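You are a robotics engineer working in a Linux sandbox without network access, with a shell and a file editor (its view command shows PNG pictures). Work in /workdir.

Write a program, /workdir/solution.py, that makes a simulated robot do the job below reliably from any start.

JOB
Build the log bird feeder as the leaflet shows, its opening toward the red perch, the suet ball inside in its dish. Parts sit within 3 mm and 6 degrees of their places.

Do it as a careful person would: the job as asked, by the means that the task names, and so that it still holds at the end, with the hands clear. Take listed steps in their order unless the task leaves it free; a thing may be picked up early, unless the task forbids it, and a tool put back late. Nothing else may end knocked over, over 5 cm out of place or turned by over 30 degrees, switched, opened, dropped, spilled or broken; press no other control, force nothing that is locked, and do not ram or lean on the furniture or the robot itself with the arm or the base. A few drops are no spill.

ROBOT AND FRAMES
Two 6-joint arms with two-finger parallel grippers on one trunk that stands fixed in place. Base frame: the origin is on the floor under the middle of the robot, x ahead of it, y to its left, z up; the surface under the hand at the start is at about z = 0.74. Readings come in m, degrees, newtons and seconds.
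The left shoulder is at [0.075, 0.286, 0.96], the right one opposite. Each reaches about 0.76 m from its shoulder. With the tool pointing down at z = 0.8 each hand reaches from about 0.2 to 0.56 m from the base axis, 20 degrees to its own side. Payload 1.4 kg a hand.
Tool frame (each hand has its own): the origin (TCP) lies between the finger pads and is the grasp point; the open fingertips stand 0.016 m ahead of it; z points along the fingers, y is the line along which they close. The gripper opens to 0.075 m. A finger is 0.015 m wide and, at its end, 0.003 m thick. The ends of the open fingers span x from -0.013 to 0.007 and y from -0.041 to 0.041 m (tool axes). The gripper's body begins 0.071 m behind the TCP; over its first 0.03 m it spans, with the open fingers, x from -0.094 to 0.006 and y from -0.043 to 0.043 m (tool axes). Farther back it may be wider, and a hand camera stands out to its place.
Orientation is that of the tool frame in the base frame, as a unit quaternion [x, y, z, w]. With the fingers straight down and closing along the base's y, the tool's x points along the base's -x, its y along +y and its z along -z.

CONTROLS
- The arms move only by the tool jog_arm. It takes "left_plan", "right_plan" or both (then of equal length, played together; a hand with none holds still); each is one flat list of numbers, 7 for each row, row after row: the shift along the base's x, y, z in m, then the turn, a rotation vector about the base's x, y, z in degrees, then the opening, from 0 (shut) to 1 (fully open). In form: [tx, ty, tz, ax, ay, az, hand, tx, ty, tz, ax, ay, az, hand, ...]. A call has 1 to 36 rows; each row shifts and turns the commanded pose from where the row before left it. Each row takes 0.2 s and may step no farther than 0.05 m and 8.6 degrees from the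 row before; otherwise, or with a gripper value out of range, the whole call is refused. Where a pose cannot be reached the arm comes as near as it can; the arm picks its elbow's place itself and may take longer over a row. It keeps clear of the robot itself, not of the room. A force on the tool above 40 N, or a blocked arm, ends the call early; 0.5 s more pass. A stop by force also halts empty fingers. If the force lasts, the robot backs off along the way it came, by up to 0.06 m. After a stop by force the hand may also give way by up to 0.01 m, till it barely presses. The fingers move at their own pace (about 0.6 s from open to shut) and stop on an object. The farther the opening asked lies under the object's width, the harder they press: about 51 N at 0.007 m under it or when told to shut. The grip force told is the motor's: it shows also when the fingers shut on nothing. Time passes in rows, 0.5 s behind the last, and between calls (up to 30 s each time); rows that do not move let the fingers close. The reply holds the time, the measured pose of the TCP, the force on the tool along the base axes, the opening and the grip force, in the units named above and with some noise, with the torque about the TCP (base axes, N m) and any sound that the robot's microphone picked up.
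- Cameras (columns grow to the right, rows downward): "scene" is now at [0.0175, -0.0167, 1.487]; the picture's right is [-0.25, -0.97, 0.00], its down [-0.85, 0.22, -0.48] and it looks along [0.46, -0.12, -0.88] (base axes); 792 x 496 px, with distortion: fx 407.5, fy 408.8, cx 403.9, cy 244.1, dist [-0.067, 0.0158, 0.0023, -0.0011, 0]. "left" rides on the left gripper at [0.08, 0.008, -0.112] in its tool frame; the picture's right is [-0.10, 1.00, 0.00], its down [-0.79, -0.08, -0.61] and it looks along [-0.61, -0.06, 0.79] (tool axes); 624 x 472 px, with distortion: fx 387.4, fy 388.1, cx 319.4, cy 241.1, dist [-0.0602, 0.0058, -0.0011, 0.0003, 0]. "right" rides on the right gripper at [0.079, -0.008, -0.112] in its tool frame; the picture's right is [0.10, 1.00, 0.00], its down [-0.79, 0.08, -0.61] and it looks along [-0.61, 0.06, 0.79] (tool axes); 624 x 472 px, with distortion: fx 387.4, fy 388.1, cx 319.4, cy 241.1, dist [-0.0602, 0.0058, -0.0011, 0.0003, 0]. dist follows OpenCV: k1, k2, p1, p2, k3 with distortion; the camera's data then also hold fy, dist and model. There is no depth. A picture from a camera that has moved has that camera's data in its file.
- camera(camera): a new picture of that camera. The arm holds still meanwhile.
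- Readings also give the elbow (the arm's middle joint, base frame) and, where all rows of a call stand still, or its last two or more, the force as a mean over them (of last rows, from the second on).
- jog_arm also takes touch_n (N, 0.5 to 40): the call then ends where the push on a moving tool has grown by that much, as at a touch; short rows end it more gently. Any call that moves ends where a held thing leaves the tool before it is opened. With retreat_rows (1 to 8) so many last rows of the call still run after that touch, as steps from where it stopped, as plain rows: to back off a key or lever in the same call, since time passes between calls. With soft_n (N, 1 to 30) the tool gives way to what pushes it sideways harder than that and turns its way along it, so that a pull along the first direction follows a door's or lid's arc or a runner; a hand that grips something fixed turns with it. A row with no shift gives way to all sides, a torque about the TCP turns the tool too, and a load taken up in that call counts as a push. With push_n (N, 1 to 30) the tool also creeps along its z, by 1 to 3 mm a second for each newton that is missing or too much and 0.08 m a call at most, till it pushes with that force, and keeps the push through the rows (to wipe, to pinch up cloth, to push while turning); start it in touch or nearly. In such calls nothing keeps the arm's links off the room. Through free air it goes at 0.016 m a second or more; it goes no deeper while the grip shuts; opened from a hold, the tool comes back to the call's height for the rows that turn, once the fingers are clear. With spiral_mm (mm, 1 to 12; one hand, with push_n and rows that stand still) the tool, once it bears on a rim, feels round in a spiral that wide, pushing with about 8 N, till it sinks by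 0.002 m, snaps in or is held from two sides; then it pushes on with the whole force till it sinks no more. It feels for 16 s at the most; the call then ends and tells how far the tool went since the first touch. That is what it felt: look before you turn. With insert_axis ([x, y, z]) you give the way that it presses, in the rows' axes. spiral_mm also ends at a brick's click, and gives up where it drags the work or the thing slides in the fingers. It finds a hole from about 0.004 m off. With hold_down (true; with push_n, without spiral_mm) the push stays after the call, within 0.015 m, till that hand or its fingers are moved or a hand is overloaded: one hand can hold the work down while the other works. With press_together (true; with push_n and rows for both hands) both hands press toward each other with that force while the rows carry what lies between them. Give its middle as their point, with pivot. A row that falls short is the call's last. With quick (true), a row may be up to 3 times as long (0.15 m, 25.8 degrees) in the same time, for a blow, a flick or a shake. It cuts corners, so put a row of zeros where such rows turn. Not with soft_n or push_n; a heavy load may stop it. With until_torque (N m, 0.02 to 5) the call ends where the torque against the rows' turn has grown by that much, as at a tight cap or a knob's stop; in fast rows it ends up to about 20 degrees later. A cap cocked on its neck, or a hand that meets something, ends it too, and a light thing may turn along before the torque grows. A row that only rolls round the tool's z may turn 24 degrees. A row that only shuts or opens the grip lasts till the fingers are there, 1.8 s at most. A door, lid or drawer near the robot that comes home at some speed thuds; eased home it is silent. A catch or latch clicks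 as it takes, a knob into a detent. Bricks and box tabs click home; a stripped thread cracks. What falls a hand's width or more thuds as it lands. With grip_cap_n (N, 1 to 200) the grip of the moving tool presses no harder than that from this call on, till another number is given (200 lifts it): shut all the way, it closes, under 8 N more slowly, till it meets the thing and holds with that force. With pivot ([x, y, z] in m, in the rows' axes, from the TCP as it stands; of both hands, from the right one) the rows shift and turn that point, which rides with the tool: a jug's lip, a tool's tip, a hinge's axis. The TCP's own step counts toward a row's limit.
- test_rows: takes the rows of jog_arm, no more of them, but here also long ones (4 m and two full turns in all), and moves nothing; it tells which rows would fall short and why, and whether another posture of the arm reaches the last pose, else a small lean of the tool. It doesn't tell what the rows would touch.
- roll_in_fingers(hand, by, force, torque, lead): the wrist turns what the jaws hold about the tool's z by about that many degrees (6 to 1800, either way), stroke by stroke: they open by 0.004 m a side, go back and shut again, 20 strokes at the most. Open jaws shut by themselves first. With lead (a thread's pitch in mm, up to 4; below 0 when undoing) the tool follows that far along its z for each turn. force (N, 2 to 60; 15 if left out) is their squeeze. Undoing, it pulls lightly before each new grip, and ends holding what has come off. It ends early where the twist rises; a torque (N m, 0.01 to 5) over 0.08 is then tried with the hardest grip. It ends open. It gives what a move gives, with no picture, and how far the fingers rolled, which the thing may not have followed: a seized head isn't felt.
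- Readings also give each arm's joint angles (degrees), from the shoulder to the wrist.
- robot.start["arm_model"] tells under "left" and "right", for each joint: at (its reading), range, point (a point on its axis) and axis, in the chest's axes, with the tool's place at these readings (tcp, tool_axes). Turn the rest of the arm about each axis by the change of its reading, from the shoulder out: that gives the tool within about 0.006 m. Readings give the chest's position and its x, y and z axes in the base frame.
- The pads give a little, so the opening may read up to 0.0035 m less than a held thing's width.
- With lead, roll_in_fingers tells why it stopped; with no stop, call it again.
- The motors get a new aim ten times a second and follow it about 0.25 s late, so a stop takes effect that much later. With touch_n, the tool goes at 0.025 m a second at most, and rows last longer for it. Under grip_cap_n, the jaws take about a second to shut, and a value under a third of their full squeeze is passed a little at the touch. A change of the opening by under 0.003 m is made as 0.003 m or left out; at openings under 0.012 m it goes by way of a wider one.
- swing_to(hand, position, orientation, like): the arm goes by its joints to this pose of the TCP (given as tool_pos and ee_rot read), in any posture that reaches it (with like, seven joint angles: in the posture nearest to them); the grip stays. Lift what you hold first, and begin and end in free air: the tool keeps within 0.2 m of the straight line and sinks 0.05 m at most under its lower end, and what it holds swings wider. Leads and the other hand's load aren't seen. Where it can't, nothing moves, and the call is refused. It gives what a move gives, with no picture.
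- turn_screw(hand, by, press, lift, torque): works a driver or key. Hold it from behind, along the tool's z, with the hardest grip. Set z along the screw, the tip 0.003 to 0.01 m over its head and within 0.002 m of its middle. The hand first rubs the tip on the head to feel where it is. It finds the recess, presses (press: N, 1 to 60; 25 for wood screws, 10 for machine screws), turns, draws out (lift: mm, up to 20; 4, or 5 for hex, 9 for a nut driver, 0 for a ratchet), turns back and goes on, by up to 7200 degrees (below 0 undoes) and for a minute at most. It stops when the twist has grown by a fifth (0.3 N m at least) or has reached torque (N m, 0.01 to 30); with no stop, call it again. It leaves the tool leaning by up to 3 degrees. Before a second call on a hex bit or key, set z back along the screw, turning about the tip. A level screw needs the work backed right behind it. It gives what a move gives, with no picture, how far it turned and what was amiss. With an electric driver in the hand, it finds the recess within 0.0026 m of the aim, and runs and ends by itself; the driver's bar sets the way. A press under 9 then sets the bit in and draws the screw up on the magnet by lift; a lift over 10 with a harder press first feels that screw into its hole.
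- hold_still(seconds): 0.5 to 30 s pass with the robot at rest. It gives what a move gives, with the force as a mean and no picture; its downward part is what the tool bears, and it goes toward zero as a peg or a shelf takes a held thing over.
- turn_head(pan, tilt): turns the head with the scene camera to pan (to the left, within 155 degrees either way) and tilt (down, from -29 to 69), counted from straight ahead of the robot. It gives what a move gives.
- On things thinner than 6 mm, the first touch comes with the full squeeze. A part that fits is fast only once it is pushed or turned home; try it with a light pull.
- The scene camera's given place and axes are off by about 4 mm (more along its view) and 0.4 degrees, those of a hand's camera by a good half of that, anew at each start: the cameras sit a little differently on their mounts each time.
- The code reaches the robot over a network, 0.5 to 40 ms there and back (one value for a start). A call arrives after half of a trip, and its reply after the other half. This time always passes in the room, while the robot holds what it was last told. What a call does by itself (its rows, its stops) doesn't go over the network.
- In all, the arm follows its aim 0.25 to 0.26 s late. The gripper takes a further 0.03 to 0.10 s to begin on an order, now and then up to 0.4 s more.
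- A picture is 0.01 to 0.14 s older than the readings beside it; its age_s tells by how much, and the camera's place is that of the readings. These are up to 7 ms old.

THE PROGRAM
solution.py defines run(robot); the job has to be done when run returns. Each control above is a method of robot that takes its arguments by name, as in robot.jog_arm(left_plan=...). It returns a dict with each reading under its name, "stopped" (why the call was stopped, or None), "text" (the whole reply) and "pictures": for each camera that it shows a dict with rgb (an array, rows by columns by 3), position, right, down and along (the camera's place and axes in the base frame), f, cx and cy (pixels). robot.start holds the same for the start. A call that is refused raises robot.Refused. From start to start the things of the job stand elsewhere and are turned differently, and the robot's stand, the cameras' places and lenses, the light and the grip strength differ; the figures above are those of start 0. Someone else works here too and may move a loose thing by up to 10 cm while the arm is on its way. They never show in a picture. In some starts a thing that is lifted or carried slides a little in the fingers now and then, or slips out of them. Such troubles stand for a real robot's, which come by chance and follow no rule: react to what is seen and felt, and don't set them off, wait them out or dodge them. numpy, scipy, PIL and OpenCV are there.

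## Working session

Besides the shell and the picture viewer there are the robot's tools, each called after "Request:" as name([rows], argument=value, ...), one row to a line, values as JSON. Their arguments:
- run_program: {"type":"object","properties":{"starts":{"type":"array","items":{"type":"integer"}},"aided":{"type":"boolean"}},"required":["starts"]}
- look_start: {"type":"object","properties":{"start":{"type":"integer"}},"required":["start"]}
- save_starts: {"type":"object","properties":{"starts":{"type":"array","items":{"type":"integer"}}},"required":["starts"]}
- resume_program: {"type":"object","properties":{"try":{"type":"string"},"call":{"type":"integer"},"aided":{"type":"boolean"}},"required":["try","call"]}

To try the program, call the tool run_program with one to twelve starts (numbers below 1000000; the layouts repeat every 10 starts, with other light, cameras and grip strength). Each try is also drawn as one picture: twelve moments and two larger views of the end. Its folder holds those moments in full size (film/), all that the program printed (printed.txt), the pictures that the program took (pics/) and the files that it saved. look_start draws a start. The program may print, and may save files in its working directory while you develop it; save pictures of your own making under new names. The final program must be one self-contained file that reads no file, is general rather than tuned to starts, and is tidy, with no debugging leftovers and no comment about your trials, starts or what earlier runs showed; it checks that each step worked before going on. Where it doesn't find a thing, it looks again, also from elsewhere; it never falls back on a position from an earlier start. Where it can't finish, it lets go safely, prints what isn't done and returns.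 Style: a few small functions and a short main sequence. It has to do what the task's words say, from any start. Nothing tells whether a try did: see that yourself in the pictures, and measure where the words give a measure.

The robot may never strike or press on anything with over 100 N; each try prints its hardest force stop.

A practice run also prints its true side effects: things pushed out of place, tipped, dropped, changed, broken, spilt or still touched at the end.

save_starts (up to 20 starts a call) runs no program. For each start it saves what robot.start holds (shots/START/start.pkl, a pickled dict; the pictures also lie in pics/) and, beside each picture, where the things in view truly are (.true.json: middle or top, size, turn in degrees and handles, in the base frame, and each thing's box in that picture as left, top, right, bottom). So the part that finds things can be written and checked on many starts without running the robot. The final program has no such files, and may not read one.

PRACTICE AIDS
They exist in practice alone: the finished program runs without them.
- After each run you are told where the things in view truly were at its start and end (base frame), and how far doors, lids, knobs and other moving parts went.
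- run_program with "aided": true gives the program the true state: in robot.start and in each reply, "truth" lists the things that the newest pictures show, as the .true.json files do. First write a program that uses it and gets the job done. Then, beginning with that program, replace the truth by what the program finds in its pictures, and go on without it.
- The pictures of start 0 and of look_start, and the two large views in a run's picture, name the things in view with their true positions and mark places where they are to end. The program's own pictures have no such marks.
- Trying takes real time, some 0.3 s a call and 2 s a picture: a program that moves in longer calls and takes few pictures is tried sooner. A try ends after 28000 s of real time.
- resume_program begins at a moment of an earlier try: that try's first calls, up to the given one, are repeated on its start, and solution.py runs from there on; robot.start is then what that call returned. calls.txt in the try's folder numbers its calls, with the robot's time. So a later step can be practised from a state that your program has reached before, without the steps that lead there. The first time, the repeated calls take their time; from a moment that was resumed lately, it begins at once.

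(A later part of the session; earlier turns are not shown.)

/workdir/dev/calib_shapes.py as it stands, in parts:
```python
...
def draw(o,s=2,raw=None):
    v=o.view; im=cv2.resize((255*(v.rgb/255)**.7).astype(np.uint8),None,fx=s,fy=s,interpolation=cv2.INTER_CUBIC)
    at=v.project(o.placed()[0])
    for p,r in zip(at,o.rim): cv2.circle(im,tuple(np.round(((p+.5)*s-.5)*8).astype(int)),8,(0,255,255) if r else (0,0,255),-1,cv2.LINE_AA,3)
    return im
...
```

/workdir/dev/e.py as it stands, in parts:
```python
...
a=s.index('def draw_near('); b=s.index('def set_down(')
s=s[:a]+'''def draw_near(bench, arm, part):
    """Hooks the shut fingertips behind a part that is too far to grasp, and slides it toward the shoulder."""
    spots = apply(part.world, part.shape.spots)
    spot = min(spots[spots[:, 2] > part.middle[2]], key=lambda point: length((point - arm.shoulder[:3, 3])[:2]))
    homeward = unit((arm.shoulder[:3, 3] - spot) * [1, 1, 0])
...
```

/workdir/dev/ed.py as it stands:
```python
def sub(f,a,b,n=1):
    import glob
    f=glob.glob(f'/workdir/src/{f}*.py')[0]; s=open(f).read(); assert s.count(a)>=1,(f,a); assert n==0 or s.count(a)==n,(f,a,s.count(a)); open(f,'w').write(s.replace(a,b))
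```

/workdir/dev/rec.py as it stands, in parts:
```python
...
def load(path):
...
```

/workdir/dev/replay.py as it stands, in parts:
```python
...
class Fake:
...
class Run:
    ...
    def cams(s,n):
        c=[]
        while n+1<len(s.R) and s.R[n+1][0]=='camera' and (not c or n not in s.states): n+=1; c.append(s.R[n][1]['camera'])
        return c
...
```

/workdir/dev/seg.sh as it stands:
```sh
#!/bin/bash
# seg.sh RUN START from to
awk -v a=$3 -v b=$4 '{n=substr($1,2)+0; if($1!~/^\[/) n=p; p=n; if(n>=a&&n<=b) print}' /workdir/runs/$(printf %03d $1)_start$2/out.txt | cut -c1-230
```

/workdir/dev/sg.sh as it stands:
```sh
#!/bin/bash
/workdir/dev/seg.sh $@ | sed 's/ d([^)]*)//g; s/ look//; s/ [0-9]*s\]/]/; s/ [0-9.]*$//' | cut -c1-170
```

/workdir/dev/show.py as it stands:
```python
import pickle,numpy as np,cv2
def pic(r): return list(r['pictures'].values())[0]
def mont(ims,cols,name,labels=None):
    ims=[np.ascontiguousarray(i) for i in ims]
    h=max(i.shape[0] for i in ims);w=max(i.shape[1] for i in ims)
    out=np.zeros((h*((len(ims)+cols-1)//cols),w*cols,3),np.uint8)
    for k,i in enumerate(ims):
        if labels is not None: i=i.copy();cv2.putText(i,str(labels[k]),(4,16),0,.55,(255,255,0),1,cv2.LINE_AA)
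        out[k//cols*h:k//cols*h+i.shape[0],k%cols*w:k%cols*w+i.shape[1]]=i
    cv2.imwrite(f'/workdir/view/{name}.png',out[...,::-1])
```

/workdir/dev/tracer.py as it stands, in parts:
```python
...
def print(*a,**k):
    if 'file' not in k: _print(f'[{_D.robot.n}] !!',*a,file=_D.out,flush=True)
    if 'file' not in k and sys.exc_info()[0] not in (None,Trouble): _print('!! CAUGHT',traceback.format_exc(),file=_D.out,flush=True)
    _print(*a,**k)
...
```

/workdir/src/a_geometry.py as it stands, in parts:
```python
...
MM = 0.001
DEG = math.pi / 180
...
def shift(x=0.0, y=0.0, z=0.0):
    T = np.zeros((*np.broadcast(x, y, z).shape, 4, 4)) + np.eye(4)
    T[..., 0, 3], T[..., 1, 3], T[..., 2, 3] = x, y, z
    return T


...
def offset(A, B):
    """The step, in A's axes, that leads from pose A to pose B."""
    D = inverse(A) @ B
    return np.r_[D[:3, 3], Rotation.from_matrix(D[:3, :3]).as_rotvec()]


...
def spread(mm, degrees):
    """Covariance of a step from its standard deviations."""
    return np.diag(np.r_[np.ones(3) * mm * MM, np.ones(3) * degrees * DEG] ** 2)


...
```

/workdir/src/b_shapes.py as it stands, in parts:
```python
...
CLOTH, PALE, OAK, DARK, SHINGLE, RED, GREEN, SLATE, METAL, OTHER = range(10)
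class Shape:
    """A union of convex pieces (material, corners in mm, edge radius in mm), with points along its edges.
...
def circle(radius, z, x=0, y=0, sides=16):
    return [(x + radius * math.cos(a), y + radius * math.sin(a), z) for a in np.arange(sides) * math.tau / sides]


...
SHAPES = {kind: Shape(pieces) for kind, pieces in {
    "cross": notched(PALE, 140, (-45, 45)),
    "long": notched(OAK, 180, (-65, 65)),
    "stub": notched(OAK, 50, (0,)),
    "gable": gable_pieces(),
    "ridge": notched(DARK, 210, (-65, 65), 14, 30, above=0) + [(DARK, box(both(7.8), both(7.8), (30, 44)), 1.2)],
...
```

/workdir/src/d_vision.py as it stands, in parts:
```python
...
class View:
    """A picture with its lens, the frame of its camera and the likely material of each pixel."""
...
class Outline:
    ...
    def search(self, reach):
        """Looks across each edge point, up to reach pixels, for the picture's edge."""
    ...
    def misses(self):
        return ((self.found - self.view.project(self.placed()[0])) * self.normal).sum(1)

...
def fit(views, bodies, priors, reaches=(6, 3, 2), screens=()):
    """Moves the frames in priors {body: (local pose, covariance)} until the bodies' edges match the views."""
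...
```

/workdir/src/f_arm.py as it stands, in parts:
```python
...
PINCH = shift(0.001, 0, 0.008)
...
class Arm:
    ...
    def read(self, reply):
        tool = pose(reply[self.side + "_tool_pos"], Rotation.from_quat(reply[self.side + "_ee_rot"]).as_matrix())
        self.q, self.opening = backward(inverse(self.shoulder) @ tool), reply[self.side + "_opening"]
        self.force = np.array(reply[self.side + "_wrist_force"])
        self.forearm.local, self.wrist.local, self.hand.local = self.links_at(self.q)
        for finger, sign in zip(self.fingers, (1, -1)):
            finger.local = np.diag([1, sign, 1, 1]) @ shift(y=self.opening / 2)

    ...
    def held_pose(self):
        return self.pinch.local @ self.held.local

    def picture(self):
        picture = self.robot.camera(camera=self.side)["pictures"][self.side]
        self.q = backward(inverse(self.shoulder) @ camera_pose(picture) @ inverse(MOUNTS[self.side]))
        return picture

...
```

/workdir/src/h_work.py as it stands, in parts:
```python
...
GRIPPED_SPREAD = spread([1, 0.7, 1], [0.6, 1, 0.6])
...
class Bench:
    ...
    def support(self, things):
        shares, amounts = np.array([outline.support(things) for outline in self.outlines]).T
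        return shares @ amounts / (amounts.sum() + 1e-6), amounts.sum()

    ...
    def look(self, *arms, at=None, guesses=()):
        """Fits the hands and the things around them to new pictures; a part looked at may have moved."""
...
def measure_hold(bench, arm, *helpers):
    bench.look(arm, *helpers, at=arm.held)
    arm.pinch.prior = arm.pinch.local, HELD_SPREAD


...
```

```bash
cd /workdir/dev; cat > st.py <<'E'
import re,glob,sys,numpy as np,collections
runs=sys.argv[1].split(','); kinds=sys.argv[2:]
D={'dish':7,'ball':20,'ridge':16,'roof':12}; S=collections.defaultdict(list)
for r in runs:
  for d in sorted(glob.glob(f'/workdir/runs/{int(r):03d}_start*')):
    L=open(d+'/out.txt').read().split('\n'); i=0
    for i,l in enumerate(L):
        m=re.search(r'^\[(\d+).*SEAT (\w+) (\w)\w+ \((.*?)\) (tilt\S+ lean\S+)',l)
        if not m: continue
        k=m[2]; E=[]
        for x in L[i+1:]:
            if 'CHECK' in x or '!!' in x: end='' if 'CHECK' in x else 'TROUBLE'; break
            e=re.search(r'^\[(\d+).* look.*part(\S+).*err\((.*?)\).*F\((.*?)\)',x)
            if e: E.append((int(e[1]),np.array(e[3].split(),float),e[4],e[2]))
        st=[j for j in range(2,len(E)) if j==len(E)-1 or E[j+1][0]-E[j][0]>3]
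        S[k].append((len(st),len(E)))
        if k in kinds or (len(st)>1 and 'multi' in kinds): print(d[-4:],m[1],k,m[3],m[5],len(E),E[-1][3] if E else '',end,' | '.join(' '.join('%.1f'%v for v in E[j-1][1][:2])+' > '+' '.join('%.1f'%v for v in E[j][1][:3]) for j in st[:3]))
for k,v in S.items(): v=np.array(v); print(k,len(v),'multi',(v[:,0]>1).sum(),'looks',v[:,1].mean().round(1))
E
python st.py 24,26 turret dish multi | grep -v "^2000 \(9\|1[0-9]\)[0-9][0-9] tur"
```

```text
1000 42 dish r tilt33 lean-0 4 .62/58,.59/12  0.5 -0.1 > 1.4 2.3 0.2
1000 608 turret r tilt61 lean1 4 .45/141,.57/20  -0.6 -0.4 > 2.2 0.2 -0.2
1001 38 dish r tilt43 lean-0 5 .71/31,.51/8  0.2 0.9 > 1.6 1.4 -0.2
1001 101 cross r tilt7 lean0 16 .19/109,.22/62 TROUBLE -1.3 0.2 > -0.4 0.3 3.8 | -0.3 1.2 > 0.1 0.4 4.6 | -3.4 0.4 > -2.9 0.5 4.3
1002 40 dish l tilt24 lean-0 10 .49/69,.39/14  0.9 0.5 > 6.1 0.6 5.6 | -0.1 -0.4 > 0.7 -0.0 0.6
1002 620 turret r tilt48 lean0 4 .33/131,.68/46  -0.6 -0.1 > -0.1 0.2 0.0
1003 37 dish r tilt24 lean0 4 .47/64,.72/14  1.3 0.4 > 0.6 0.4 -0.7
1003 620 turret r tilt10 lean2 4 .54/100,.51/34  1.1 -0.6 > -0.3 1.1 -0.4
1004 91 dish r tilt6 lean0 10 .38/90,.46/22  0.7 0.6 > 0.4 -1.7 2.3 | 0.3 1.2 > -0.9 -0.3 0.1
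1004 657 turret r tilt18 lean0 3 .57/108,.58/28  0.4 -0.4 > 0.1 0.7 -1.2
1005 37 dish r tilt1 lean-0 3 .39/86,.51/23  -0.6 -0.6 > -0.1 -3.1 1.1
1005 550 turret r tilt35 lean1 4 .49/130,.65/24  -0.6 0.1 > 0.4 0.4 0.4
1006 39 dish r tilt34 lean0 4 .54/58,.74/16  1.0 -0.6 > 0.8 2.1 -1.4
1007 70 dish r tilt5 lean2 4 .39/94,.50/22  -0.7 -0.4 > 0.3 0.1 0.7
1007 561 turret r tilt14 lean-1 3 .54/113,.66/33  0.2 1.1 > -0.5 1.3 0.5
1008 73 dish r tilt2 lean-1 4 .42/82,.59/21  0.3 -0.4 > -0.8 0.4 -0.1
1008 622 turret r tilt26 lean-0 4 .72/59,.61/47  -0.4 -0.3 > -0.2 0.3 1.0
1009 87 dish r tilt4 lean1 5 .39/93,.65/20  -0.6 -0.7 > 1.5 -1.7 -0.4
1009 610 turret r tilt15 lean1 3 .62/73,.64/45  1.2 0.2 > -0.5 -0.0 -0.6
1015 37 dish r tilt0 lean-0 3 .36/87,.39/20  0.3 -0.2 > 1.8 -1.4 1.2
1015 267 stub l tilt72 lean0 6 .00/0,.48/31  -0.9 -0.3 > 2.4 -2.2 -5.0 | -0.0 0.7 > 0.2 -1.3 -3.9
1015 598 turret r tilt35 lean1 4 .56/134,.68/21  0.1 -0.2 > 0.7 -0.7 -1.7
1019 96 dish r tilt3 lean0 7 .37/91,.44/22  -0.2 0.1 > 0.9 1.2 0.7
1019 574 roof r tilt75 lean63 7 .38/54,.53/94  0.8 0.8 > 0.3 2.9 10.5 | -0.3 0.3 > 0.4 0.6 1.8
1019 655 turret r tilt13 lean-0 5 .70/76,.61/45  -0.7 -0.8 > 0.4 0.6 0.5
2000 44 dish r tilt35 lean0 17 .56/73,.23/18 TROUBLE 0.5 0.3 > 3.0 -5.1 4.4 | 0.1 -1.3 > 3.4 -3.0 4.4 | -3.4 0.1 > -1.4 -3.0 2.6
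2000 138 dish r tilt0 lean-0 3 .40/76,.68/16  0.1 0.4 > 0.8 -1.6 -1.4
2000 755 turret r tilt60 lean-0 14 .35/139,.72/27  -1.0 -0.4 > 9.5 1.0 12.2 | -0.4 0.2 > 7.2 0.5 9.6 | -2.2 0.6 > -2.6 0.1 1.0
2000 837 turret r tilt47 lean0 4 .69/80,.59/50  1.4 0.2 > 0.8 1.0 0.4
2006 39 dish r tilt33 lean1 6 .59/60,.58/21  0.8 0.9 > -3.1 1.2 1.0
2006 541 turret r tilt36 lean-0 3 .56/133,.66/24  0.3 0.5 > -0.2 0.4 -0.7
3001 38 dish r tilt42 lean-1 5 .58/34,.39/8  -0.1 -1.2 > -0.7 0.3 0.3
3001 624 turret r tilt16 lean-0 6 .60/111,.64/34  0.9 0.2 > 0.7 0.2 -0.1
3002 39 dish l tilt22 lean0 3 .56/62,.34/6  0.6 -1.1 > -0.1 -2.1 -1.4
3002 528 turret r tilt45 lean1 4 .32/139,.67/47  0.2 -0.5 > 1.0 0.7 -0.5
3003 39 dish r tilt24 lean0 4 .57/70,.53/9  0.6 -0.5 > 0.1 0.5 0.3
3003 553 turret r tilt14 lean0 5 .57/113,.63/30  -0.7 0.1 > 0.3 0.8 -0.5
3004 76 dish r tilt1 lean-0 5 .41/95,.53/24  0.6 -0.4 > -0.1 -0.7 2.2
3004 217 long r tilt13 lean-0 10 .37/105,.65/57  -0.9 0.8 > -0.2 -2.2 5.4 | 0.4 3.4 > 0.3 -1.5 3.0
3004 534 gable r tilt13 lean0 7 .54/110,.50/43  0.7 0.2 > -2.3 -0.7 5.8 | 0.5 0.9 > -1.6 0.2 0.3
3004 741 turret r tilt18 lean0 4 .61/116,.62/33  -0.1 0.1 > -1.0 -0.1 0.9
3005 39 dish r tilt1 lean-0 6 .43/73,.66/14  1.1 -0.0 > -0.5 -2.6 2.3 | -0.0 0.3 > -0.8 -1.3 -0.5
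3005 531 roof r tilt29 lean26 8 .64/134,.60/90  0.2 -0.2 > -0.3 1.1 6.0 | 0.4 0.5 > -0.4 1.3 0.2
3005 574 turret r tilt36 lean1 4 .57/130,.74/23  0.8 -0.7 > 0.7 1.0 0.4
3007 55 dish r tilt43 lean0 4 .70/49,.65/9  0.4 -0.9 > 1.7 2.0 0.5
3007 566 turret r tilt12 lean-0 4 .54/112,.67/26  0.7 -0.4 > -0.0 -0.1 1.0
dish 21 multi 4 looks 5.5
ball 21 multi 0 looks 3.7
cross 73 multi 1 looks 4.4
long 56 multi 1 looks 4.0
stub 37 multi 1 looks 3.9
gable 37 multi 1 looks 4.2
ridge 18 multi 0 looks 3.8
roof 38 multi 2 looks 4.2
turret 27 multi 2 looks 5.2
```

```bash
cd /workdir/dev; cat ov.py; ./sg.sh 26 2006 34 62 ; ./sg.sh 24 1005 37 52; ./sg.sh 24 1015 37 52
```

```text
"""ov.py RUN_startS call call ... [cols=2] [s=scale] [raw=1] [crop=x0,y0,x1,y1 (in 1.5x px)]"""
import sys,glob,cv2,numpy as np
from show import *
from rec import load
a=[x for x in sys.argv[1:] if '=' not in x]; k=dict(x.split('=') for x in sys.argv[1:] if '=' in x)
ims=[];lab=[]
for c in a:
    if '_' in c: r,s=c.split('_'); d=f'/workdir/runs/{int(r):03d}_start{s}'; R=None; continue
    if c.endswith('r'):
        if R is None: R={i:pic(x[2])['rgb'] for i,x in enumerate(load(d+'/rec.pkl')) if x[0]=='camera' and f'{i}r' in a}
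        im=cv2.resize((255*(R[int(c[:-1])]/255)**.7).astype(np.uint8),None,fx=1.5,fy=1.5,interpolation=cv2.INTER_CUBIC)
    else: im=cv2.imread(f'{d}/o/{c}.jpg')[...,::-1]
    if 'crop' in k: x0,y0,x1,y1=map(int,k['crop'].split(',')); im=im[y0:y1,x0:x1]
    s_=float(k.get('s',.8))*(936/im.shape[1] if im.shape[1]>1000 and len(a)>2 else 1)
    ims.append(cv2.resize(im,None,fx=s_,fy=s_,interpolation=cv2.INTER_AREA if s_<1 else cv2.INTER_CUBIC)); lab.append(f'{s}:{c}')
mont(ims,min(int(k.get('cols',2)),len(ims)),'a',lab)
[35]   r sup.49 part.58/86 err(2.6 0.6 0.1 -0.2 0.3 0.2) F(0 1 1)
[37]   shut 53.0 13.4 F(-9 -4 1)
[39]   r sup.49 part.67/86 pinch(1.0 0.3 -1.6 0.4 0.6 -0.3) err(1.7 -0.3 1.7 -0.4 -0.3 0.3) F(1 0 -3)
[39] SEAT dish right (508 -248 789) tilt33 lean1 q(10 35 108 9 -17 -33)
[43]   rl sup.58/.61 part.55/87,.68/27 pinch(1.3 0.2 -3.0 0.5 -1.1 -0.3) err(-2.2 -1.4 41.5 1.3 0.9 1.2) F(0 0 1)
[46]   rl sup.60/.59 part.57/70,.64/25 pinch(1.5 0.2 -2.4 0.5 0.8 -0.3) err(1.6 0.6 8.8 -1.4 -1.5 -0.2) F(1 0 2)
[49]   rl sup.58/.58 part.52/68,.44/26 pinch(1.1 0.3 -2.8 0.4 -1.1 -0.2) err(-1.4 1.4 7.6 1.6 1.2 -0.1) F(-0 1 2)
[52]   rl sup.58/.58 part.52/72,.69/27 pinch(1.3 0.2 -2.1 0.4 0.7 -0.2) err(-1.9 -2.5 9.4 -1.6 -1.1 0.3) F(-1 0 2)
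[55]   rl sup.57/.59 part.53/69,.65/26 pinch(1.0 0.3 -2.8 0.4 -1.2 -0.2) err(0.8 0.9 10.2 1.6 1.0 0.0) F(-0 -0 2)
[58]   rl sup.56/.59 part.59/60,.58/21 pinch(0.9 0.3 -2.3 0.4 -1.0 -0.2) err(-3.1 1.2 1.0 0.1 0.5 0.2) F(-5 0 2)
[60]   CHECK
[62]   rl sup.61/.60 part.54/66,.72/24 err(-1.7 0.9 1.1 2.8 0.1 -0.0) F(-0 1 -3)
[37]   r sup.60 part.41/96 pinch(1.5 0.6 -5.2 -0.1 -3.5 -0.0) err(-1.8 -0.6 4.9 0.1 3.4 0.0) F(0 1 -4)
[37] SEAT dish right (504 -252 787) tilt1 lean-0 q(4 59 60 62 1 -18)
[41]   rl sup.64/.56 part.45/95,.41/30 pinch(-0.0 0.5 -2.6 -0.2 -5.9 -0.0) err(5.7 5.0 38.6 2.7 -1.6 -1.1) F(-7 -0 -1)
[44]   rl sup.54/.56 part.37/95,.39/28 pinch(1.1 0.6 -3.1 -0.0 -0.5 -0.0) err(-0.6 -0.6 9.7 -4.2 2.4 -0.4) F(-0 -0 2)
[47]   rl sup.57/.56 part.39/86,.51/23 pinch(0.8 0.6 -2.8 -0.1 0.9 -0.0) err(-0.1 -3.1 1.1 -2.0 0.9 0.2) F(5 1 2)
[49]   CHECK
[51]   rl sup.62/.57 part.49/71,.73/24 err(0.1 -0.3 0.3 0.1 0.0 -0.0) F(1 -0 -2)
[37]   r sup.48 part.54/93 pinch(-2.0 -0.9 0.2 -0.1 -2.1 0.0) err(-0.9 0.9 5.4 0.1 2.8 -0.1) F(0 1 -3)
[37] SEAT dish right (512 -254 787) tilt0 lean-0 q(5 59 60 62 0 -19)
[41]   rl sup.62/.58 part.41/94,.60/31 pinch(-4.1 -0.7 3.3 0.1 -4.1 0.1) err(1.0 8.0 37.2 1.6 -1.5 -1.2) F(-7 -0 -1)
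[44]   rl sup.56/.59 part.33/95,.38/29 pinch(-3.3 -0.7 2.6 0.1 -3.2 0.1) err(0.3 -0.2 10.5 -0.6 0.9 -0.5) F(-0 0 2)
[47]   rl sup.56/.61 part.36/87,.39/20 pinch(-3.6 -0.7 2.8 0.1 -5.6 0.0) err(1.8 -1.4 1.2 1.6 -1.1 -0.3) F(6 0 3)
[49]   CHECK
[51]   rl sup.64/.60 part.48/68,.65/25 err(1.0 -1.5 0.1 0.1 0.1 -0.0) F(1 1 -2)
```

```bash
cd /workdir/dev; python ov.py 26_2006 39r 39 62r 24_1005 37r 37 51r 26_2000 44r 44 24_1015 44r 44 47r 51r cols=6 crop=330,90,630,400 s=1.05
```

```text
(no output)
```

View /workdir/view/a.png

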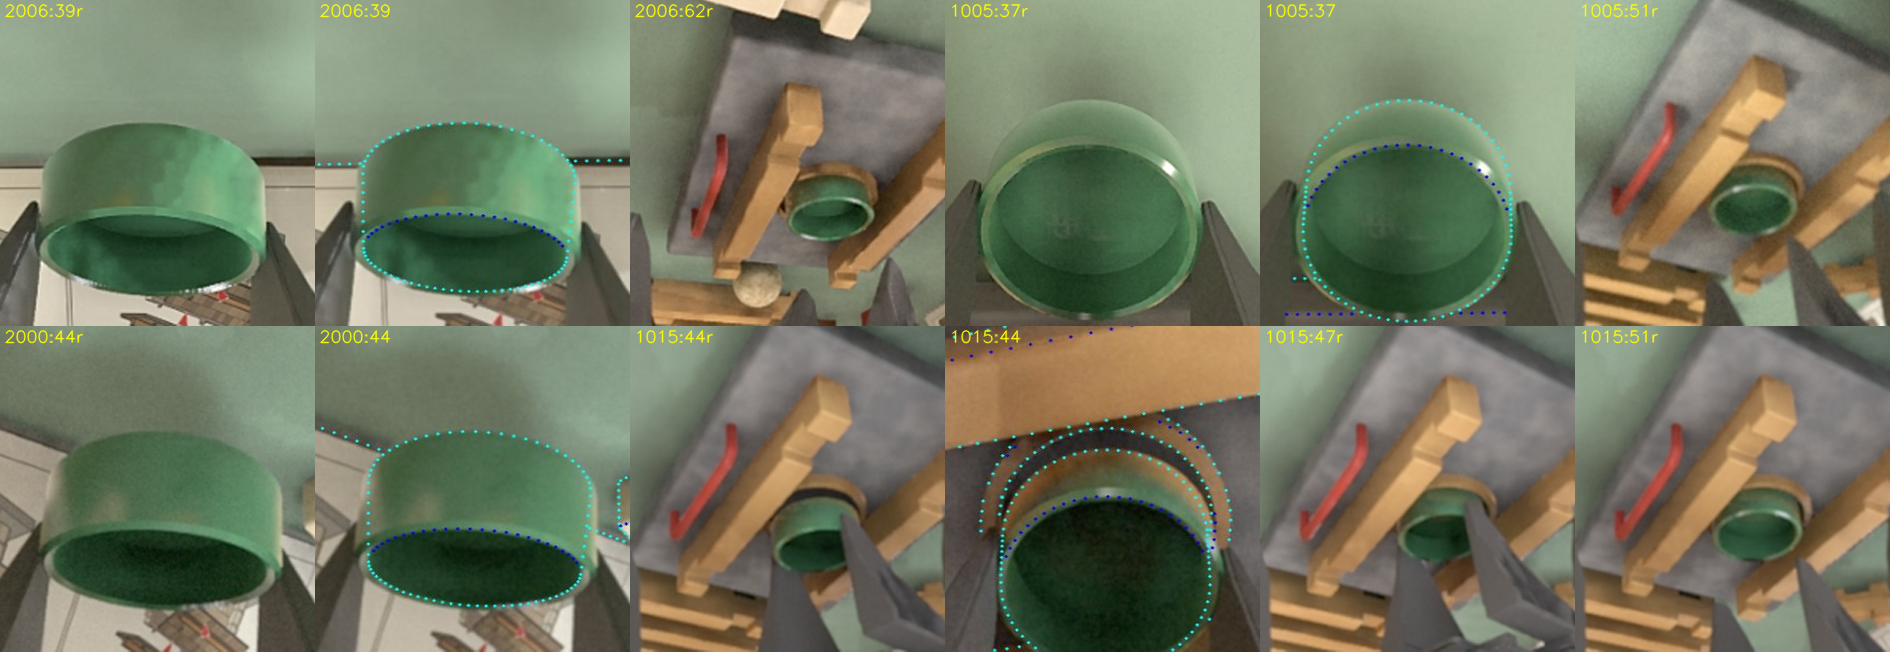

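```bash
cd /workdir/dev; export OMP_NUM_THREADS=1; cat > seq.py <<'E'
"""cache the in-hand look sequences of one kind (from shut to CHECK) for quick replays"""
from replay import *
import re,io
def collect(kind,runs):
    out=[]
    for r in runs:
        for d in sorted(glob.glob(f'/workdir/runs/{r:03d}_start*')):
            name=f"{r}_{d.split('start')[1]}"; L=open(d+'/out.txt').read().split('\n'); R=None
            for i,l in enumerate(L):
                if f' SEAT {kind} ' not in l: continue
                R=R or Run(name); a=max(int(re.match(r'\[(\d+)',x)[1]) for x in L[:i] if '  shut' in x)
                e=next(int(re.match(r'\[(\d+)',x)[1]) for x in L[i:] if 'CHECK' in x or '!!' in x or 'END' in x)
                ns=[n for n in R.states if a<=n<=e and R.cams(n) and R.cams(n)!=['scene']]
                if len([o for o in out if o[0]==name])<2: out.append((name,[(n,open(f'{d}/st/{n}.pkl','rb').read(),R.cams(n),{k:R.R[k] for k in (0,n+1,n+2)}) for n in ns[:9]]))
    pickle.dump(out,open(f'/tmp/seq_{kind}.pkl','wb'))
def unpack(n,blob,cams,recs):
    robot=Fake(recs); robot.n=n
    class Up(pickle.Unpickler):
        def persistent_load(_,i): return robot if i=='robot' else None if i=='none' else globals()[i[6:]] if i.startswith('class:') else SHAPES[i]
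    b=Up(io.BytesIO(blob)).load(); b.outlines=[]; return b,[[a for a in b.arms if a.side==s][0] for s in cams]
def play(kind,only=None,verbose=True,pics=None):
    allr=[]
    for name,seq in pickle.load(open(f'/tmp/seq_{kind}.pkl','rb')):
        if only and name not in only: continue
        keep=None; rows=[]; sup=[]
        for item in seq:
            b,arms=unpack(*item); arm=b.holder
            if not arm: break
            if keep is None: arm.pinch.prior=(PINCH,gripped(arm.held)); measure_hold(b,*arms)
            else: arm.pinch.local,arm.pinch.prior=keep; b.look(*arms,at=arm.held)
            keep=arm.pinch.local,arm.pinch.prior
            rows.append(np.r_[(arm.held_pose()-PINCH@arm.held.local)[:3,3]*1e3,offset(PINCH,arm.pinch.local)[3:]/DEG]); sup.append([o.support([arm.held])[0] for o in (b.outlines*2)[:2]])
            if pics is not None: pics[name,item[0]]=[draw(o,1.5) for o in b.outlines]
        rows=np.array(rows); allr.append(np.r_[rows[1:].mean(0),rows.std(0),np.mean(sup[1:],0)])
        if verbose: print(name,seq[0][0],len(rows),'mean',rows[1:].mean(0).round(1),'sd',rows.std(0).round(1),'sup',np.mean(sup[1:],0))
    allr=np.array(allr); print('MEAN',allr[:,:6].mean(0),'RMS',np.sqrt((allr[:,:6]**2).mean(0)),'\n   SD',allr[:,6:12].mean(0),'sup',allr[:,12:].mean(0),flush=True)
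def gripped(part): return hold_spread(part,True) if 'hold_spread' in globals() else GRIPPED_SPREAD
if __name__=='__main__':
    for k in sys.argv[2:]: collect(k,list(map(int,sys.argv[1].split(','))))
E
time python seq.py 24,26 dish turret; cat > t.py <<'E'
from seq import *
play('dish')
E
time python t.py
```

```text
24_1000 41 5 mean [-4.3  0.1 -5.8 -0.1 -0.2  0. ] sd [0.5 0.1 0.5 0.  0.8 0. ] sup [0.55 0.55]
24_1001 37 6 mean [-1.5  0.4 -3.1  0.   0.6  0. ] sd [0.9 0.1 1.3 0.  1.2 0. ] sup [0.54 0.43]
24_1002 39 9 mean [ 0.4  0.3 -3.9 -0.2 -2.   0.1] sd [0.5 0.  0.5 0.  1.  0. ] sup [0.46 0.31]
24_1003 36 5 mean [-2.9  0.2 -2.5  0.5  0.1 -0.2] sd [0.3 0.1 0.4 0.1 0.7 0. ] sup [0.46 0.56]
24_1004 90 9 mean [-0.3  0.3 -0.3  0.2 -2.1 -0.1] sd [0.9 0.1 0.5 0.  1.7 0. ] sup [0.44 0.43]
24_1005 36 4 mean [-0.   0.6 -3.  -0.1 -1.8 -0. ] sd [1.3 0.  1.  0.1 2.6 0. ] sup [0.41 0.43]
24_1006 38 5 mean [-0.1  0.1 -4.3  0.   0.3 -0. ] sd [0.5 0.  0.7 0.  1.  0. ] sup [0.48 0.61]
24_1007 69 5 mean [-3.1 -0.5  5.6  1.5 -2.   0.1] sd [1.1 0.1 2.8 0.  0.6 0. ] sup [0.39 0.55]
24_1008 72 5 mean [-1.5 -0.3  4.  -1.1 -0.9  0. ] sd [0.8 0.1 2.1 0.  0.2 0. ] sup [0.38 0.53]
24_1009 86 6 mean [-1.4  0.   3.5  0.8 -0.3  0. ] sd [0.8 0.1 1.5 0.2 1.1 0. ] sup [0.37 0.56]
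24_1015 36 4 mean [-4.7 -0.8  2.9  0.1 -4.3  0.1] sd [1.  0.1 1.2 0.1 1.3 0. ] sup [0.37 0.46]
24_1019 95 8 mean [ 1.1  0.5  0.1  0.1 -2.8 -0. ] sd [0.6 0.1 0.8 0.  1.  0. ] sup [0.39 0.4 ]
26_2000 43 9 mean [ 3.4  0.1 -3.7  0.1  0.5 -0.1] sd [0.5 0.  0.5 0.  0.9 0. ] sup [0.53 0.24]
26_2000 137 4 mean [-2.2 -0.  -1.6 -0.1 -3.4 -0.1] sd [0.5 0.1 0.8 0.1 0.4 0. ] sup [0.36 0.6 ]
26_2006 38 7 mean [ 1.1  0.1 -2.5  0.4 -0.5 -0.2] sd [0.4 0.  0.4 0.  0.9 0. ] sup [0.55 0.61]
26_3001 37 6 mean [-3.6  0.3 -3.5 -0.2 -0.3  0.2] sd [0.8 0.1 1.2 0.2 1.4 0.1] sup [0.45 0.31]
26_3002 38 4 mean [-0.7  0.1 -2.8 -0.   1.3  0. ] sd [0.8 0.1 0.5 0.  1.2 0. ] sup [0.52 0.3 ]
26_3003 38 5 mean [ 0.6 -0.1 -4.5  0.2 -1.4 -0.2] sd [0.7 0.  1.1 0.  0.3 0. ] sup [0.5  0.46]
26_3004 75 6 mean [-1.7  0.1 -2.3 -0.1 -5.7  0. ] sd [0.3 0.  0.5 0.  0.3 0. ] sup [0.41 0.55]
26_3005 38 7 mean [-4.1  0.1  2.3 -0.3 -4.6  0. ] sd [1.2 0.1 1.2 0.1 1.4 0. ] sup [0.42 0.52]
26_3007 54 5 mean [ 3.2  0.  -4.6  0.2  1.3 -0.2] sd [0.5 0.  0.5 0.  0.7 0. ] sup [0.6  0.52]
MEAN [-1.06  0.08 -1.43  0.09 -1.35 -0.02] RMS [2.48 0.32 3.47 0.48 2.33 0.11] 
   SD [0.7  0.06 0.94 0.06 0.99 0.02] sup [0.46 0.47]
real	0m7.252s
user	0m1.873s
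sys	0m4.760s

real	2m14.792s
user	2m13.990s
sys	0m0.712s
```

```bash
cd /workdir/dev; export OMP_NUM_THREADS=1; python - <<'E'
from ed import sub
sub('b','''def base_pieces():''','''def dish_pieces(outer=26.2, inner=24):
    """The wall with its chamfer, and a disc for the dark hollow."""
    wall, hollow = ((outer, 0), (outer, 19), (outer - 0.8, 19.8)), ((inner, 19), (inner, 20))
    return [(GREEN, [corner for ring in rings for corner in circle(*ring, sides=32)], 0) for rings in (wall, hollow)]


def base_pieces():''')
sub('b','''    "dish": [(GREEN, circle(26.2, 0, sides=32) + circle(24, 20, sides=32), 0)],''','''    "dish": dish_pieces(),''')
sub('d_','''        fitting *= np.where(rise * self.brighter[:, None] < -0.5, 0.25, 1)''','''        fitting *= np.where(rise * (self.brighter[:, None] + (glossy & ~border)) < -0.5, 0.25, 1)''')
E
cat > t.py <<'E'
from seq import *
P={}
play('dish',['24_1005','24_1007','24_1015','26_2000','26_2006','26_3001','26_3004'],pics=P)
ks=[('26_2006',38),('24_1005',36),('24_1005',42),('26_2000',43),('26_2000',52),('24_1015',42),('24_1007',69),('26_3004',75)]
ks=[k for k in ks if k in P]
mont([cv2.resize(P[k][0][90:400,330:630],None,fx=1.3,fy=1.3) for k in ks],4,'a',ks)
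E
time python t.py
```

```text
24_1005 36 4 mean [-1.5 -0.1 -0.8  0.6 -2.6  0. ] sd [0.3 0.  0.3 0.  0.7 0. ] sup [0.51 0.45]
24_1007 69 5 mean [-3.4 -0.6  5.8  2.2 -2.5 -0. ] sd [1.  0.1 1.  0.1 0.4 0. ] sup [0.48 0.44]
24_1015 36 4 mean [-4.7  0.   4.4  0.7 -3.  -0. ] sd [0.8 0.1 1.2 0.1 0.7 0. ] sup [0.48 0.48]
26_2000 43 9 mean [ 2.1 -0.5 -1.3  1.3 -2.6 -0.8] sd [0.6 0.  0.9 0.1 0.2 0. ] sup [0.49 0.25]
26_2000 137 4 mean [-2.1  0.3 -0.4 -0.7 -2.6  0.1] sd [0.6 0.  0.3 0.1 1.1 0. ] sup [0.49 0.42]
26_2006 38 7 mean [-0.3  0.7 -0.2 -0.1 -3.   0.1] sd [0.5 0.1 1.  0.1 0.7 0. ] sup [0.47 0.53]
26_3001 37 6 mean [-3.9  0.7 -2.6 -0.7 -2.1  0.7] sd [0.7 0.1 0.9 0.2 0.3 0.2] sup [0.34 0.3 ]
26_3004 75 6 mean [-0.3  0.  -1.3 -0.2 -2.3  0.1] sd [0.5 0.  0.2 0.1 0.7 0. ] sup [0.54 0.5 ]
MEAN [-1.76  0.07  0.46  0.38 -2.61  0.01] RMS [2.73 0.47 2.82 1.02 2.62 0.39] 
   SD [0.62 0.06 0.72 0.09 0.62 0.04] sup [0.47 0.42]
real	0m56.411s
user	0m55.845s
sys	0m0.600s
```

View /workdir/view/a.png

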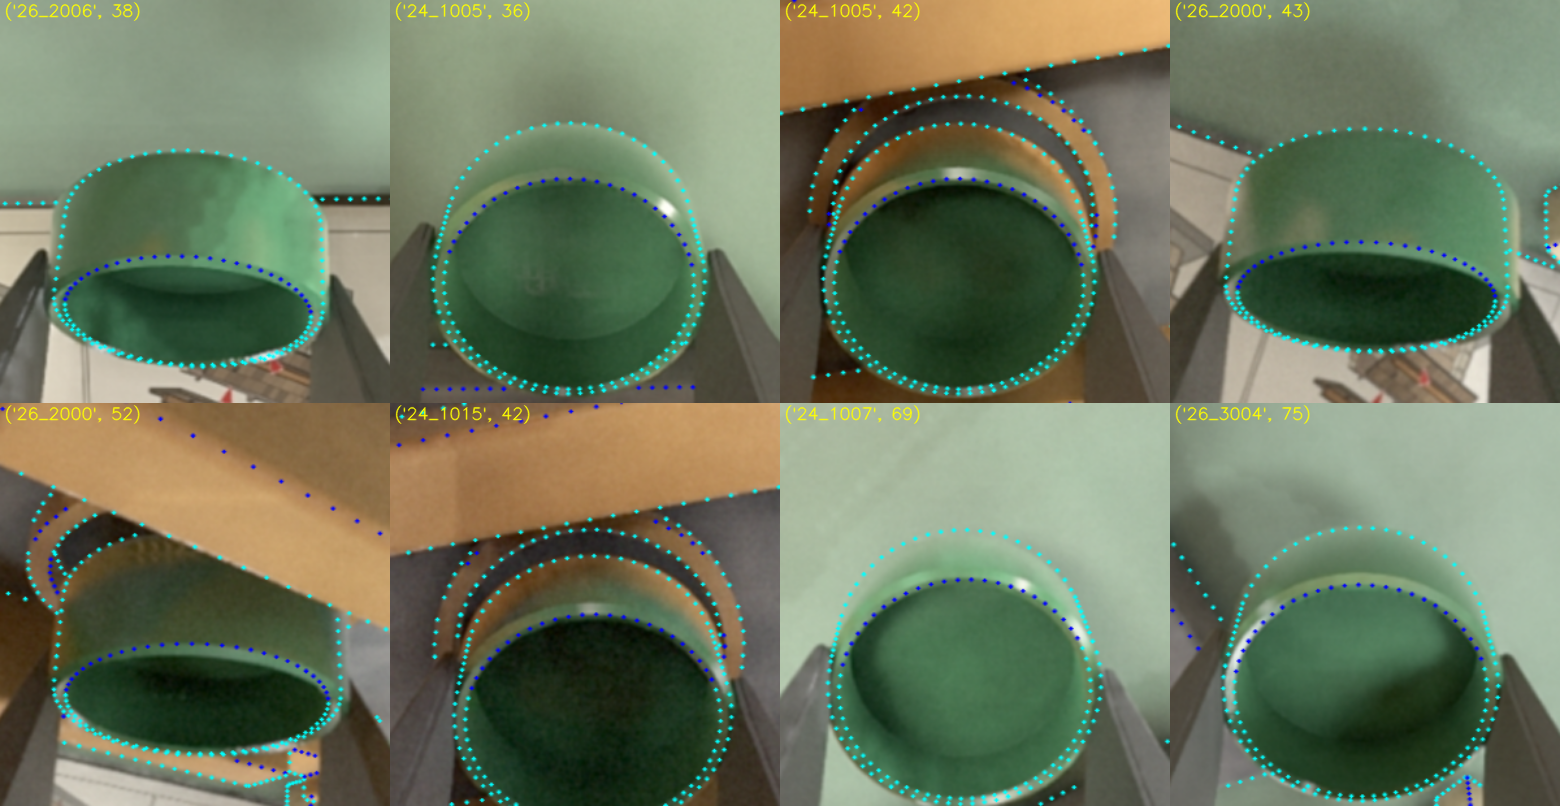

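```bash
cd /workdir/dev; export OMP_NUM_THREADS=1; cat > t2.py <<'E'
from seq import *
V=[]
for name,seq in pickle.load(open('/tmp/seq_dish.pkl','rb')):
    b,arms=unpack(*seq[0]); arm=b.holder; v=View(arm.picture(),arm.camera); V.append((name,v,arm,b.limbs))
def mk(outer,inner,h,c,cb,hi):
    wall,hollow=((outer-cb,0),(outer,cb),(outer,h-c),(outer-c,h)),((inner,h-1),(inner,h+.2))
    return Shape([(GREEN,[p for ring in rings for p in circle(*ring,sides=32)],0) for rings in (wall,hollow)])
def ev(p,starts=((0,0),)):
    S=mk(*p); out=[]
    for name,v,arm,limbs in V:
        arm.held.shape=S; best=None; T0=arm.pinch.local
        for dx,dz in starts:
            arm.pinch.local=T0@shift(dx*MM,0,dz*MM)
            o,_=fit([v],[arm.held],{arm.pinch:(PINCH,spread([5,.7,5],[.6,1,.6]))},(4,2),limbs); s=o[0].support([arm.held])
            w=o[0].weight; q=(w*np.exp(-(o[0].misses()/.8)**2)).sum()/o[0].extent.sum()
            if best is None or q>best[0]: best=(q,arm.pinch.local)
        arm.pinch.local=best[1]; out.append(np.r_[best[0],offset(PINCH,best[1])*U])
    return np.array(out)
p=[27,24.5,20,.8,.8,0]
st=[(0,0),(1.2,.9),(-1.2,-.9),(2.4,1.8),(-2.4,-1.8),(3.6,2.7),(-3.6,-2.7)]
o=ev(p,st); print(o.mean(0),o.std(0))
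for it in range(2):
  for i,ds in ((0,(-.4,.4)),(1,(-.4,.4)),(2,(-.6,.6)),(4,(-.5,.6)),(3,(-.4,.4))):
    res=[]
    for d in (*ds,0):
        q=list(p); q[i]+=d
        if min(q[3:5])<.1: continue
        o=ev(q); res.append((o[:,0].mean(),q,o))
    sc,p,o=max(res,key=lambda r:r[0]); print([round(r[0],3) for r in res],np.round(p,1),o.mean(0),flush=True)
  o=ev(p,st[:3])
print(o)
E
time python t2.py
```

```text
[ 0.28 -2.25  0.18  2.03  0.23 -0.82 -0.05] [0.05 1.95 0.29 2.74 0.66 1.11 0.14]
[np.float64(0.274), np.float64(0.285), np.float64(0.276)] [27.4 24.5 20.   0.8  0.8  0. ] [ 0.29 -2.7   0.22  2.78  0.07 -0.95 -0.04]
[np.float64(0.282), np.float64(0.281), np.float64(0.288)] [27.4 24.5 20.   0.8  0.8  0. ] [ 0.29 -2.76  0.19  2.9   0.17 -0.92 -0.05]
[np.float64(0.289), np.float64(0.275), np.float64(0.29)] [27.4 24.5 20.   0.8  0.8  0. ] [ 0.29 -2.66  0.17  2.67  0.17 -0.84 -0.05]
[np.float64(0.277), np.float64(0.291), np.float64(0.289)] [27.4 24.5 20.   0.8  1.4  0. ] [ 0.29 -2.29  0.16  2.23  0.18 -0.69 -0.04]
[np.float64(0.297), np.float64(0.287), np.float64(0.29)] [27.4 24.5 20.   0.4  1.4  0. ] [ 0.3  -2.3   0.15  2.21  0.26 -0.8  -0.06]
[np.float64(0.277), np.float64(0.307), np.float64(0.297)] [27.8 24.5 20.   0.4  1.4  0. ] [ 0.31 -2.76  0.17  2.84  0.27 -1.01 -0.08]
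[np.float64(0.272), np.float64(0.294), np.float64(0.306)] [27.8 24.5 20.   0.4  1.4  0. ] [ 0.31 -2.78  0.18  2.89  0.27 -1.12 -0.08]
[np.float64(0.303), np.float64(0.295), np.float64(0.307)] [27.8 24.5 20.   0.4  1.4  0. ] [ 0.31 -2.76  0.17  2.84  0.28 -1.03 -0.08]
[np.float64(0.299), np.float64(0.303), np.float64(0.306)] [27.8 24.5 20.   0.4  1.4  0. ] [ 0.31 -2.78  0.18  2.9   0.29 -1.14 -0.08]
[np.float64(0.306), np.float64(0.306)] [27.8 24.5 20.   0.4  1.4  0. ] [ 0.31 -2.78  0.18  2.88  0.29 -1.06 -0.09]
[[ 0.31 -5.66  0.12 -3.02 -0.03  0.15 -0.01]
 [ 0.15 -3.29  0.19  0.89  0.1  -1.04 -0.1 ]
 [ 0.42 -1.28 -0.12  0.48  0.08 -0.91 -0.04]
 [ 0.26 -4.7   0.44  0.6   0.75 -1.09 -0.35]
 [ 0.26 -2.47  0.03  4.65  0.69 -1.34 -0.05]
 [ 0.34 -2.11  0.16  2.18  0.24 -2.45 -0.01]
 [ 0.27 -2.38  0.53  0.73  0.59 -3.04 -0.38]
 [ 0.38 -2.54  0.54  6.64  2.03 -1.92  0.06]
 [ 0.38 -4.3   0.19  8.39 -0.11 -0.34 -0.01]
 [ 0.26 -3.95  0.08  8.06  0.09 -2.18  0.03]
 [ 0.39 -6.52  0.19  8.85  1.04 -1.84  0.03]
 [ 0.33 -1.33  0.11  6.89  0.27 -0.42 -0.  ]
 [ 0.32  1.9   0.27 -0.37  0.03  1.38 -0.06]
 [ 0.38 -3.31  0.23  2.89 -0.35 -0.34  0.04]
 [ 0.34 -0.06  0.27  0.43  0.42  0.39 -0.27]
 [ 0.15 -5.5  -0.04  0.64  0.25 -1.41 -0.27]
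 [ 0.29 -3.22 -0.01  0.17 -0.01 -0.87 -0.03]
 [ 0.28 -1.15  0.19 -0.59  0.58 -2.03 -0.33]
 [ 0.36 -1.71  0.1   2.69  0.05 -1.42  0.02]
 [ 0.43 -5.55  0.04  8.66 -0.37 -1.28  0.03]
 [ 0.26  1.52  0.27 -1.04  0.11  0.97 -0.11]]
real	0m11.082s
user	0m10.600s
sys	0m0.462s
```

```bash
cd /workdir/dev; export OMP_NUM_THREADS=1; python - <<'E'
from ed import sub
sub('b','''def dish_pieces(outer=26.2, inner=24):
    """The wall with its chamfer, and a disc for the dark hollow."""
    wall, hollow = ((outer, 0), (outer, 19), (outer - 0.8, 19.8)), ((inner, 19), (inner, 20))
''','''def dish_pieces():
    """The wall with its chamfers, and a disc for the dark hollow."""
    wall, hollow = ((25.7, 0), (27, 1.3), (27, 19.2), (26.6, 19.6)), ((23.85, 19), (23.85, 19.8))
''')
E
cat > t.py <<'E'
from seq import *
P={}
play('dish',pics=P)
ks=[('26_2006',38),('24_1005',42),('26_2000',43),('26_2000',52),('24_1001',37),('26_3001',37)]
ks=[k for k in ks if k in P]
mont([P[k][0][90:400,330:630] for k in ks],6,'a',ks)
E
time python t.py
```

```text
24_1000 41 5 mean [-4.7 -0.1 -5.1  0.2 -2.6 -0.1] sd [0.1 0.  0.4 0.1 0.8 0. ] sup [0.41 0.48]
24_1001 37 6 mean [-2.   0.1 -2.1  0.  -1.5  0. ] sd [0.5 0.  0.5 0.  1.  0. ] sup [0.44 0.36]
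24_1002 39 9 mean [ 0.1  0.  -2.1  0.  -3.7 -0. ] sd [0.2 0.  0.3 0.  1.2 0. ] sup [0.42 0.26]
24_1003 36 5 mean [-3.  -0.3 -1.4  1.2 -1.5 -0.6] sd [0.2 0.  0.6 0.  1.1 0. ] sup [0.34 0.44]
24_1004 90 9 mean [-0.3 -0.5  2.1  1.1 -0.1 -0.1] sd [0.5 0.  0.2 0.1 1.6 0. ] sup [0.55 0.31]
24_1005 36 4 mean [-1.  -0.  -1.1  0.2 -2.2 -0. ] sd [0.2 0.  0.3 0.1 0.5 0. ] sup [0.56 0.42]
24_1006 38 5 mean [-0.2  0.1 -3.7  0.3 -1.6 -0.2] sd [0.4 0.  0.6 0.  0.7 0. ] sup [0.42 0.47]
24_1007 69 5 mean [-3.8 -0.4  6.1  1.8 -3.1  0. ] sd [1.2 0.1 1.4 0.1 0.6 0. ] sup [0.46 0.39]
24_1008 72 5 mean [-2.7 -0.   4.8 -0.7 -2.8 -0.1] sd [0.6 0.  0.5 0.1 1.1 0. ] sup [0.53 0.46]
24_1009 86 6 mean [-3.1 -0.3  4.8  0.6 -2.9 -0. ] sd [0.6 0.  0.7 0.1 0.6 0. ] sup [0.5  0.47]
24_1015 36 4 mean [-4.5 -0.3  4.8  0.9 -1.9 -0. ] sd [0.2 0.1 0.2 0.1 0.3 0. ] sup [0.49 0.46]
24_1019 95 8 mean [ 0.4  0.   3.2  0.2 -1.5  0. ] sd [0.3 0.1 0.2 0.1 0.9 0. ] sup [0.55 0.32]
26_2000 43 9 mean [ 3.  -0.2 -2.4  0.8 -1.9 -0.6] sd [0.6 0.1 0.9 0.  0.1 0. ] sup [0.44 0.25]
26_2000 137 4 mean [-1.4  0.1 -1.1 -0.3 -1.9  0.1] sd [0.4 0.  0.1 0.1 1.4 0. ] sup [0.53 0.41]
26_2006 38 7 mean [ 1.2  0.  -2.   0.4 -2.2 -0.3] sd [0.4 0.  0.5 0.  0.5 0. ] sup [0.5  0.51]
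26_3001 37 6 mean [-3.7 -0.  -3.  -0.1 -1.4  0.1] sd [0.5 0.  0.5 0.1 0.9 0.1] sup [0.32 0.26]
26_3002 38 4 mean [-1.3  0.  -1.7 -0.  -0.8 -0.1] sd [0.3 0.1 0.7 0.  1.2 0. ] sup [0.46 0.22]
26_3003 38 5 mean [ 1.   0.1 -3.5  0.2 -0.2 -0.1] sd [0.3 0.  0.3 0.  0.4 0. ] sup [0.48 0.31]
26_3004 75 6 mean [-0.2 -0.1 -1.2  0.2 -2.2  0.1] sd [0.1 0.1 0.2 0.1 0.5 0. ] sup [0.57 0.47]
26_3005 38 7 mean [-3.9 -0.1  3.9 -0.4 -2.7  0. ] sd [0.8 0.  0.3 0.1 1.9 0. ] sup [0.53 0.44]
26_3007 54 5 mean [ 2.7  0.3 -3.4  0.1 -1.5 -0.1] sd [0.6 0.  0.8 0.  0.9 0. ] sup [0.49 0.39]
MEAN [-1.31 -0.09 -0.2   0.32 -1.91 -0.09] RMS [2.58 0.21 3.34 0.64 2.1  0.2 ] 
   SD [0.43 0.04 0.48 0.06 0.87 0.02] sup [0.48 0.38]
real	2m35.487s
user	2m34.345s
sys	0m1.252s
```

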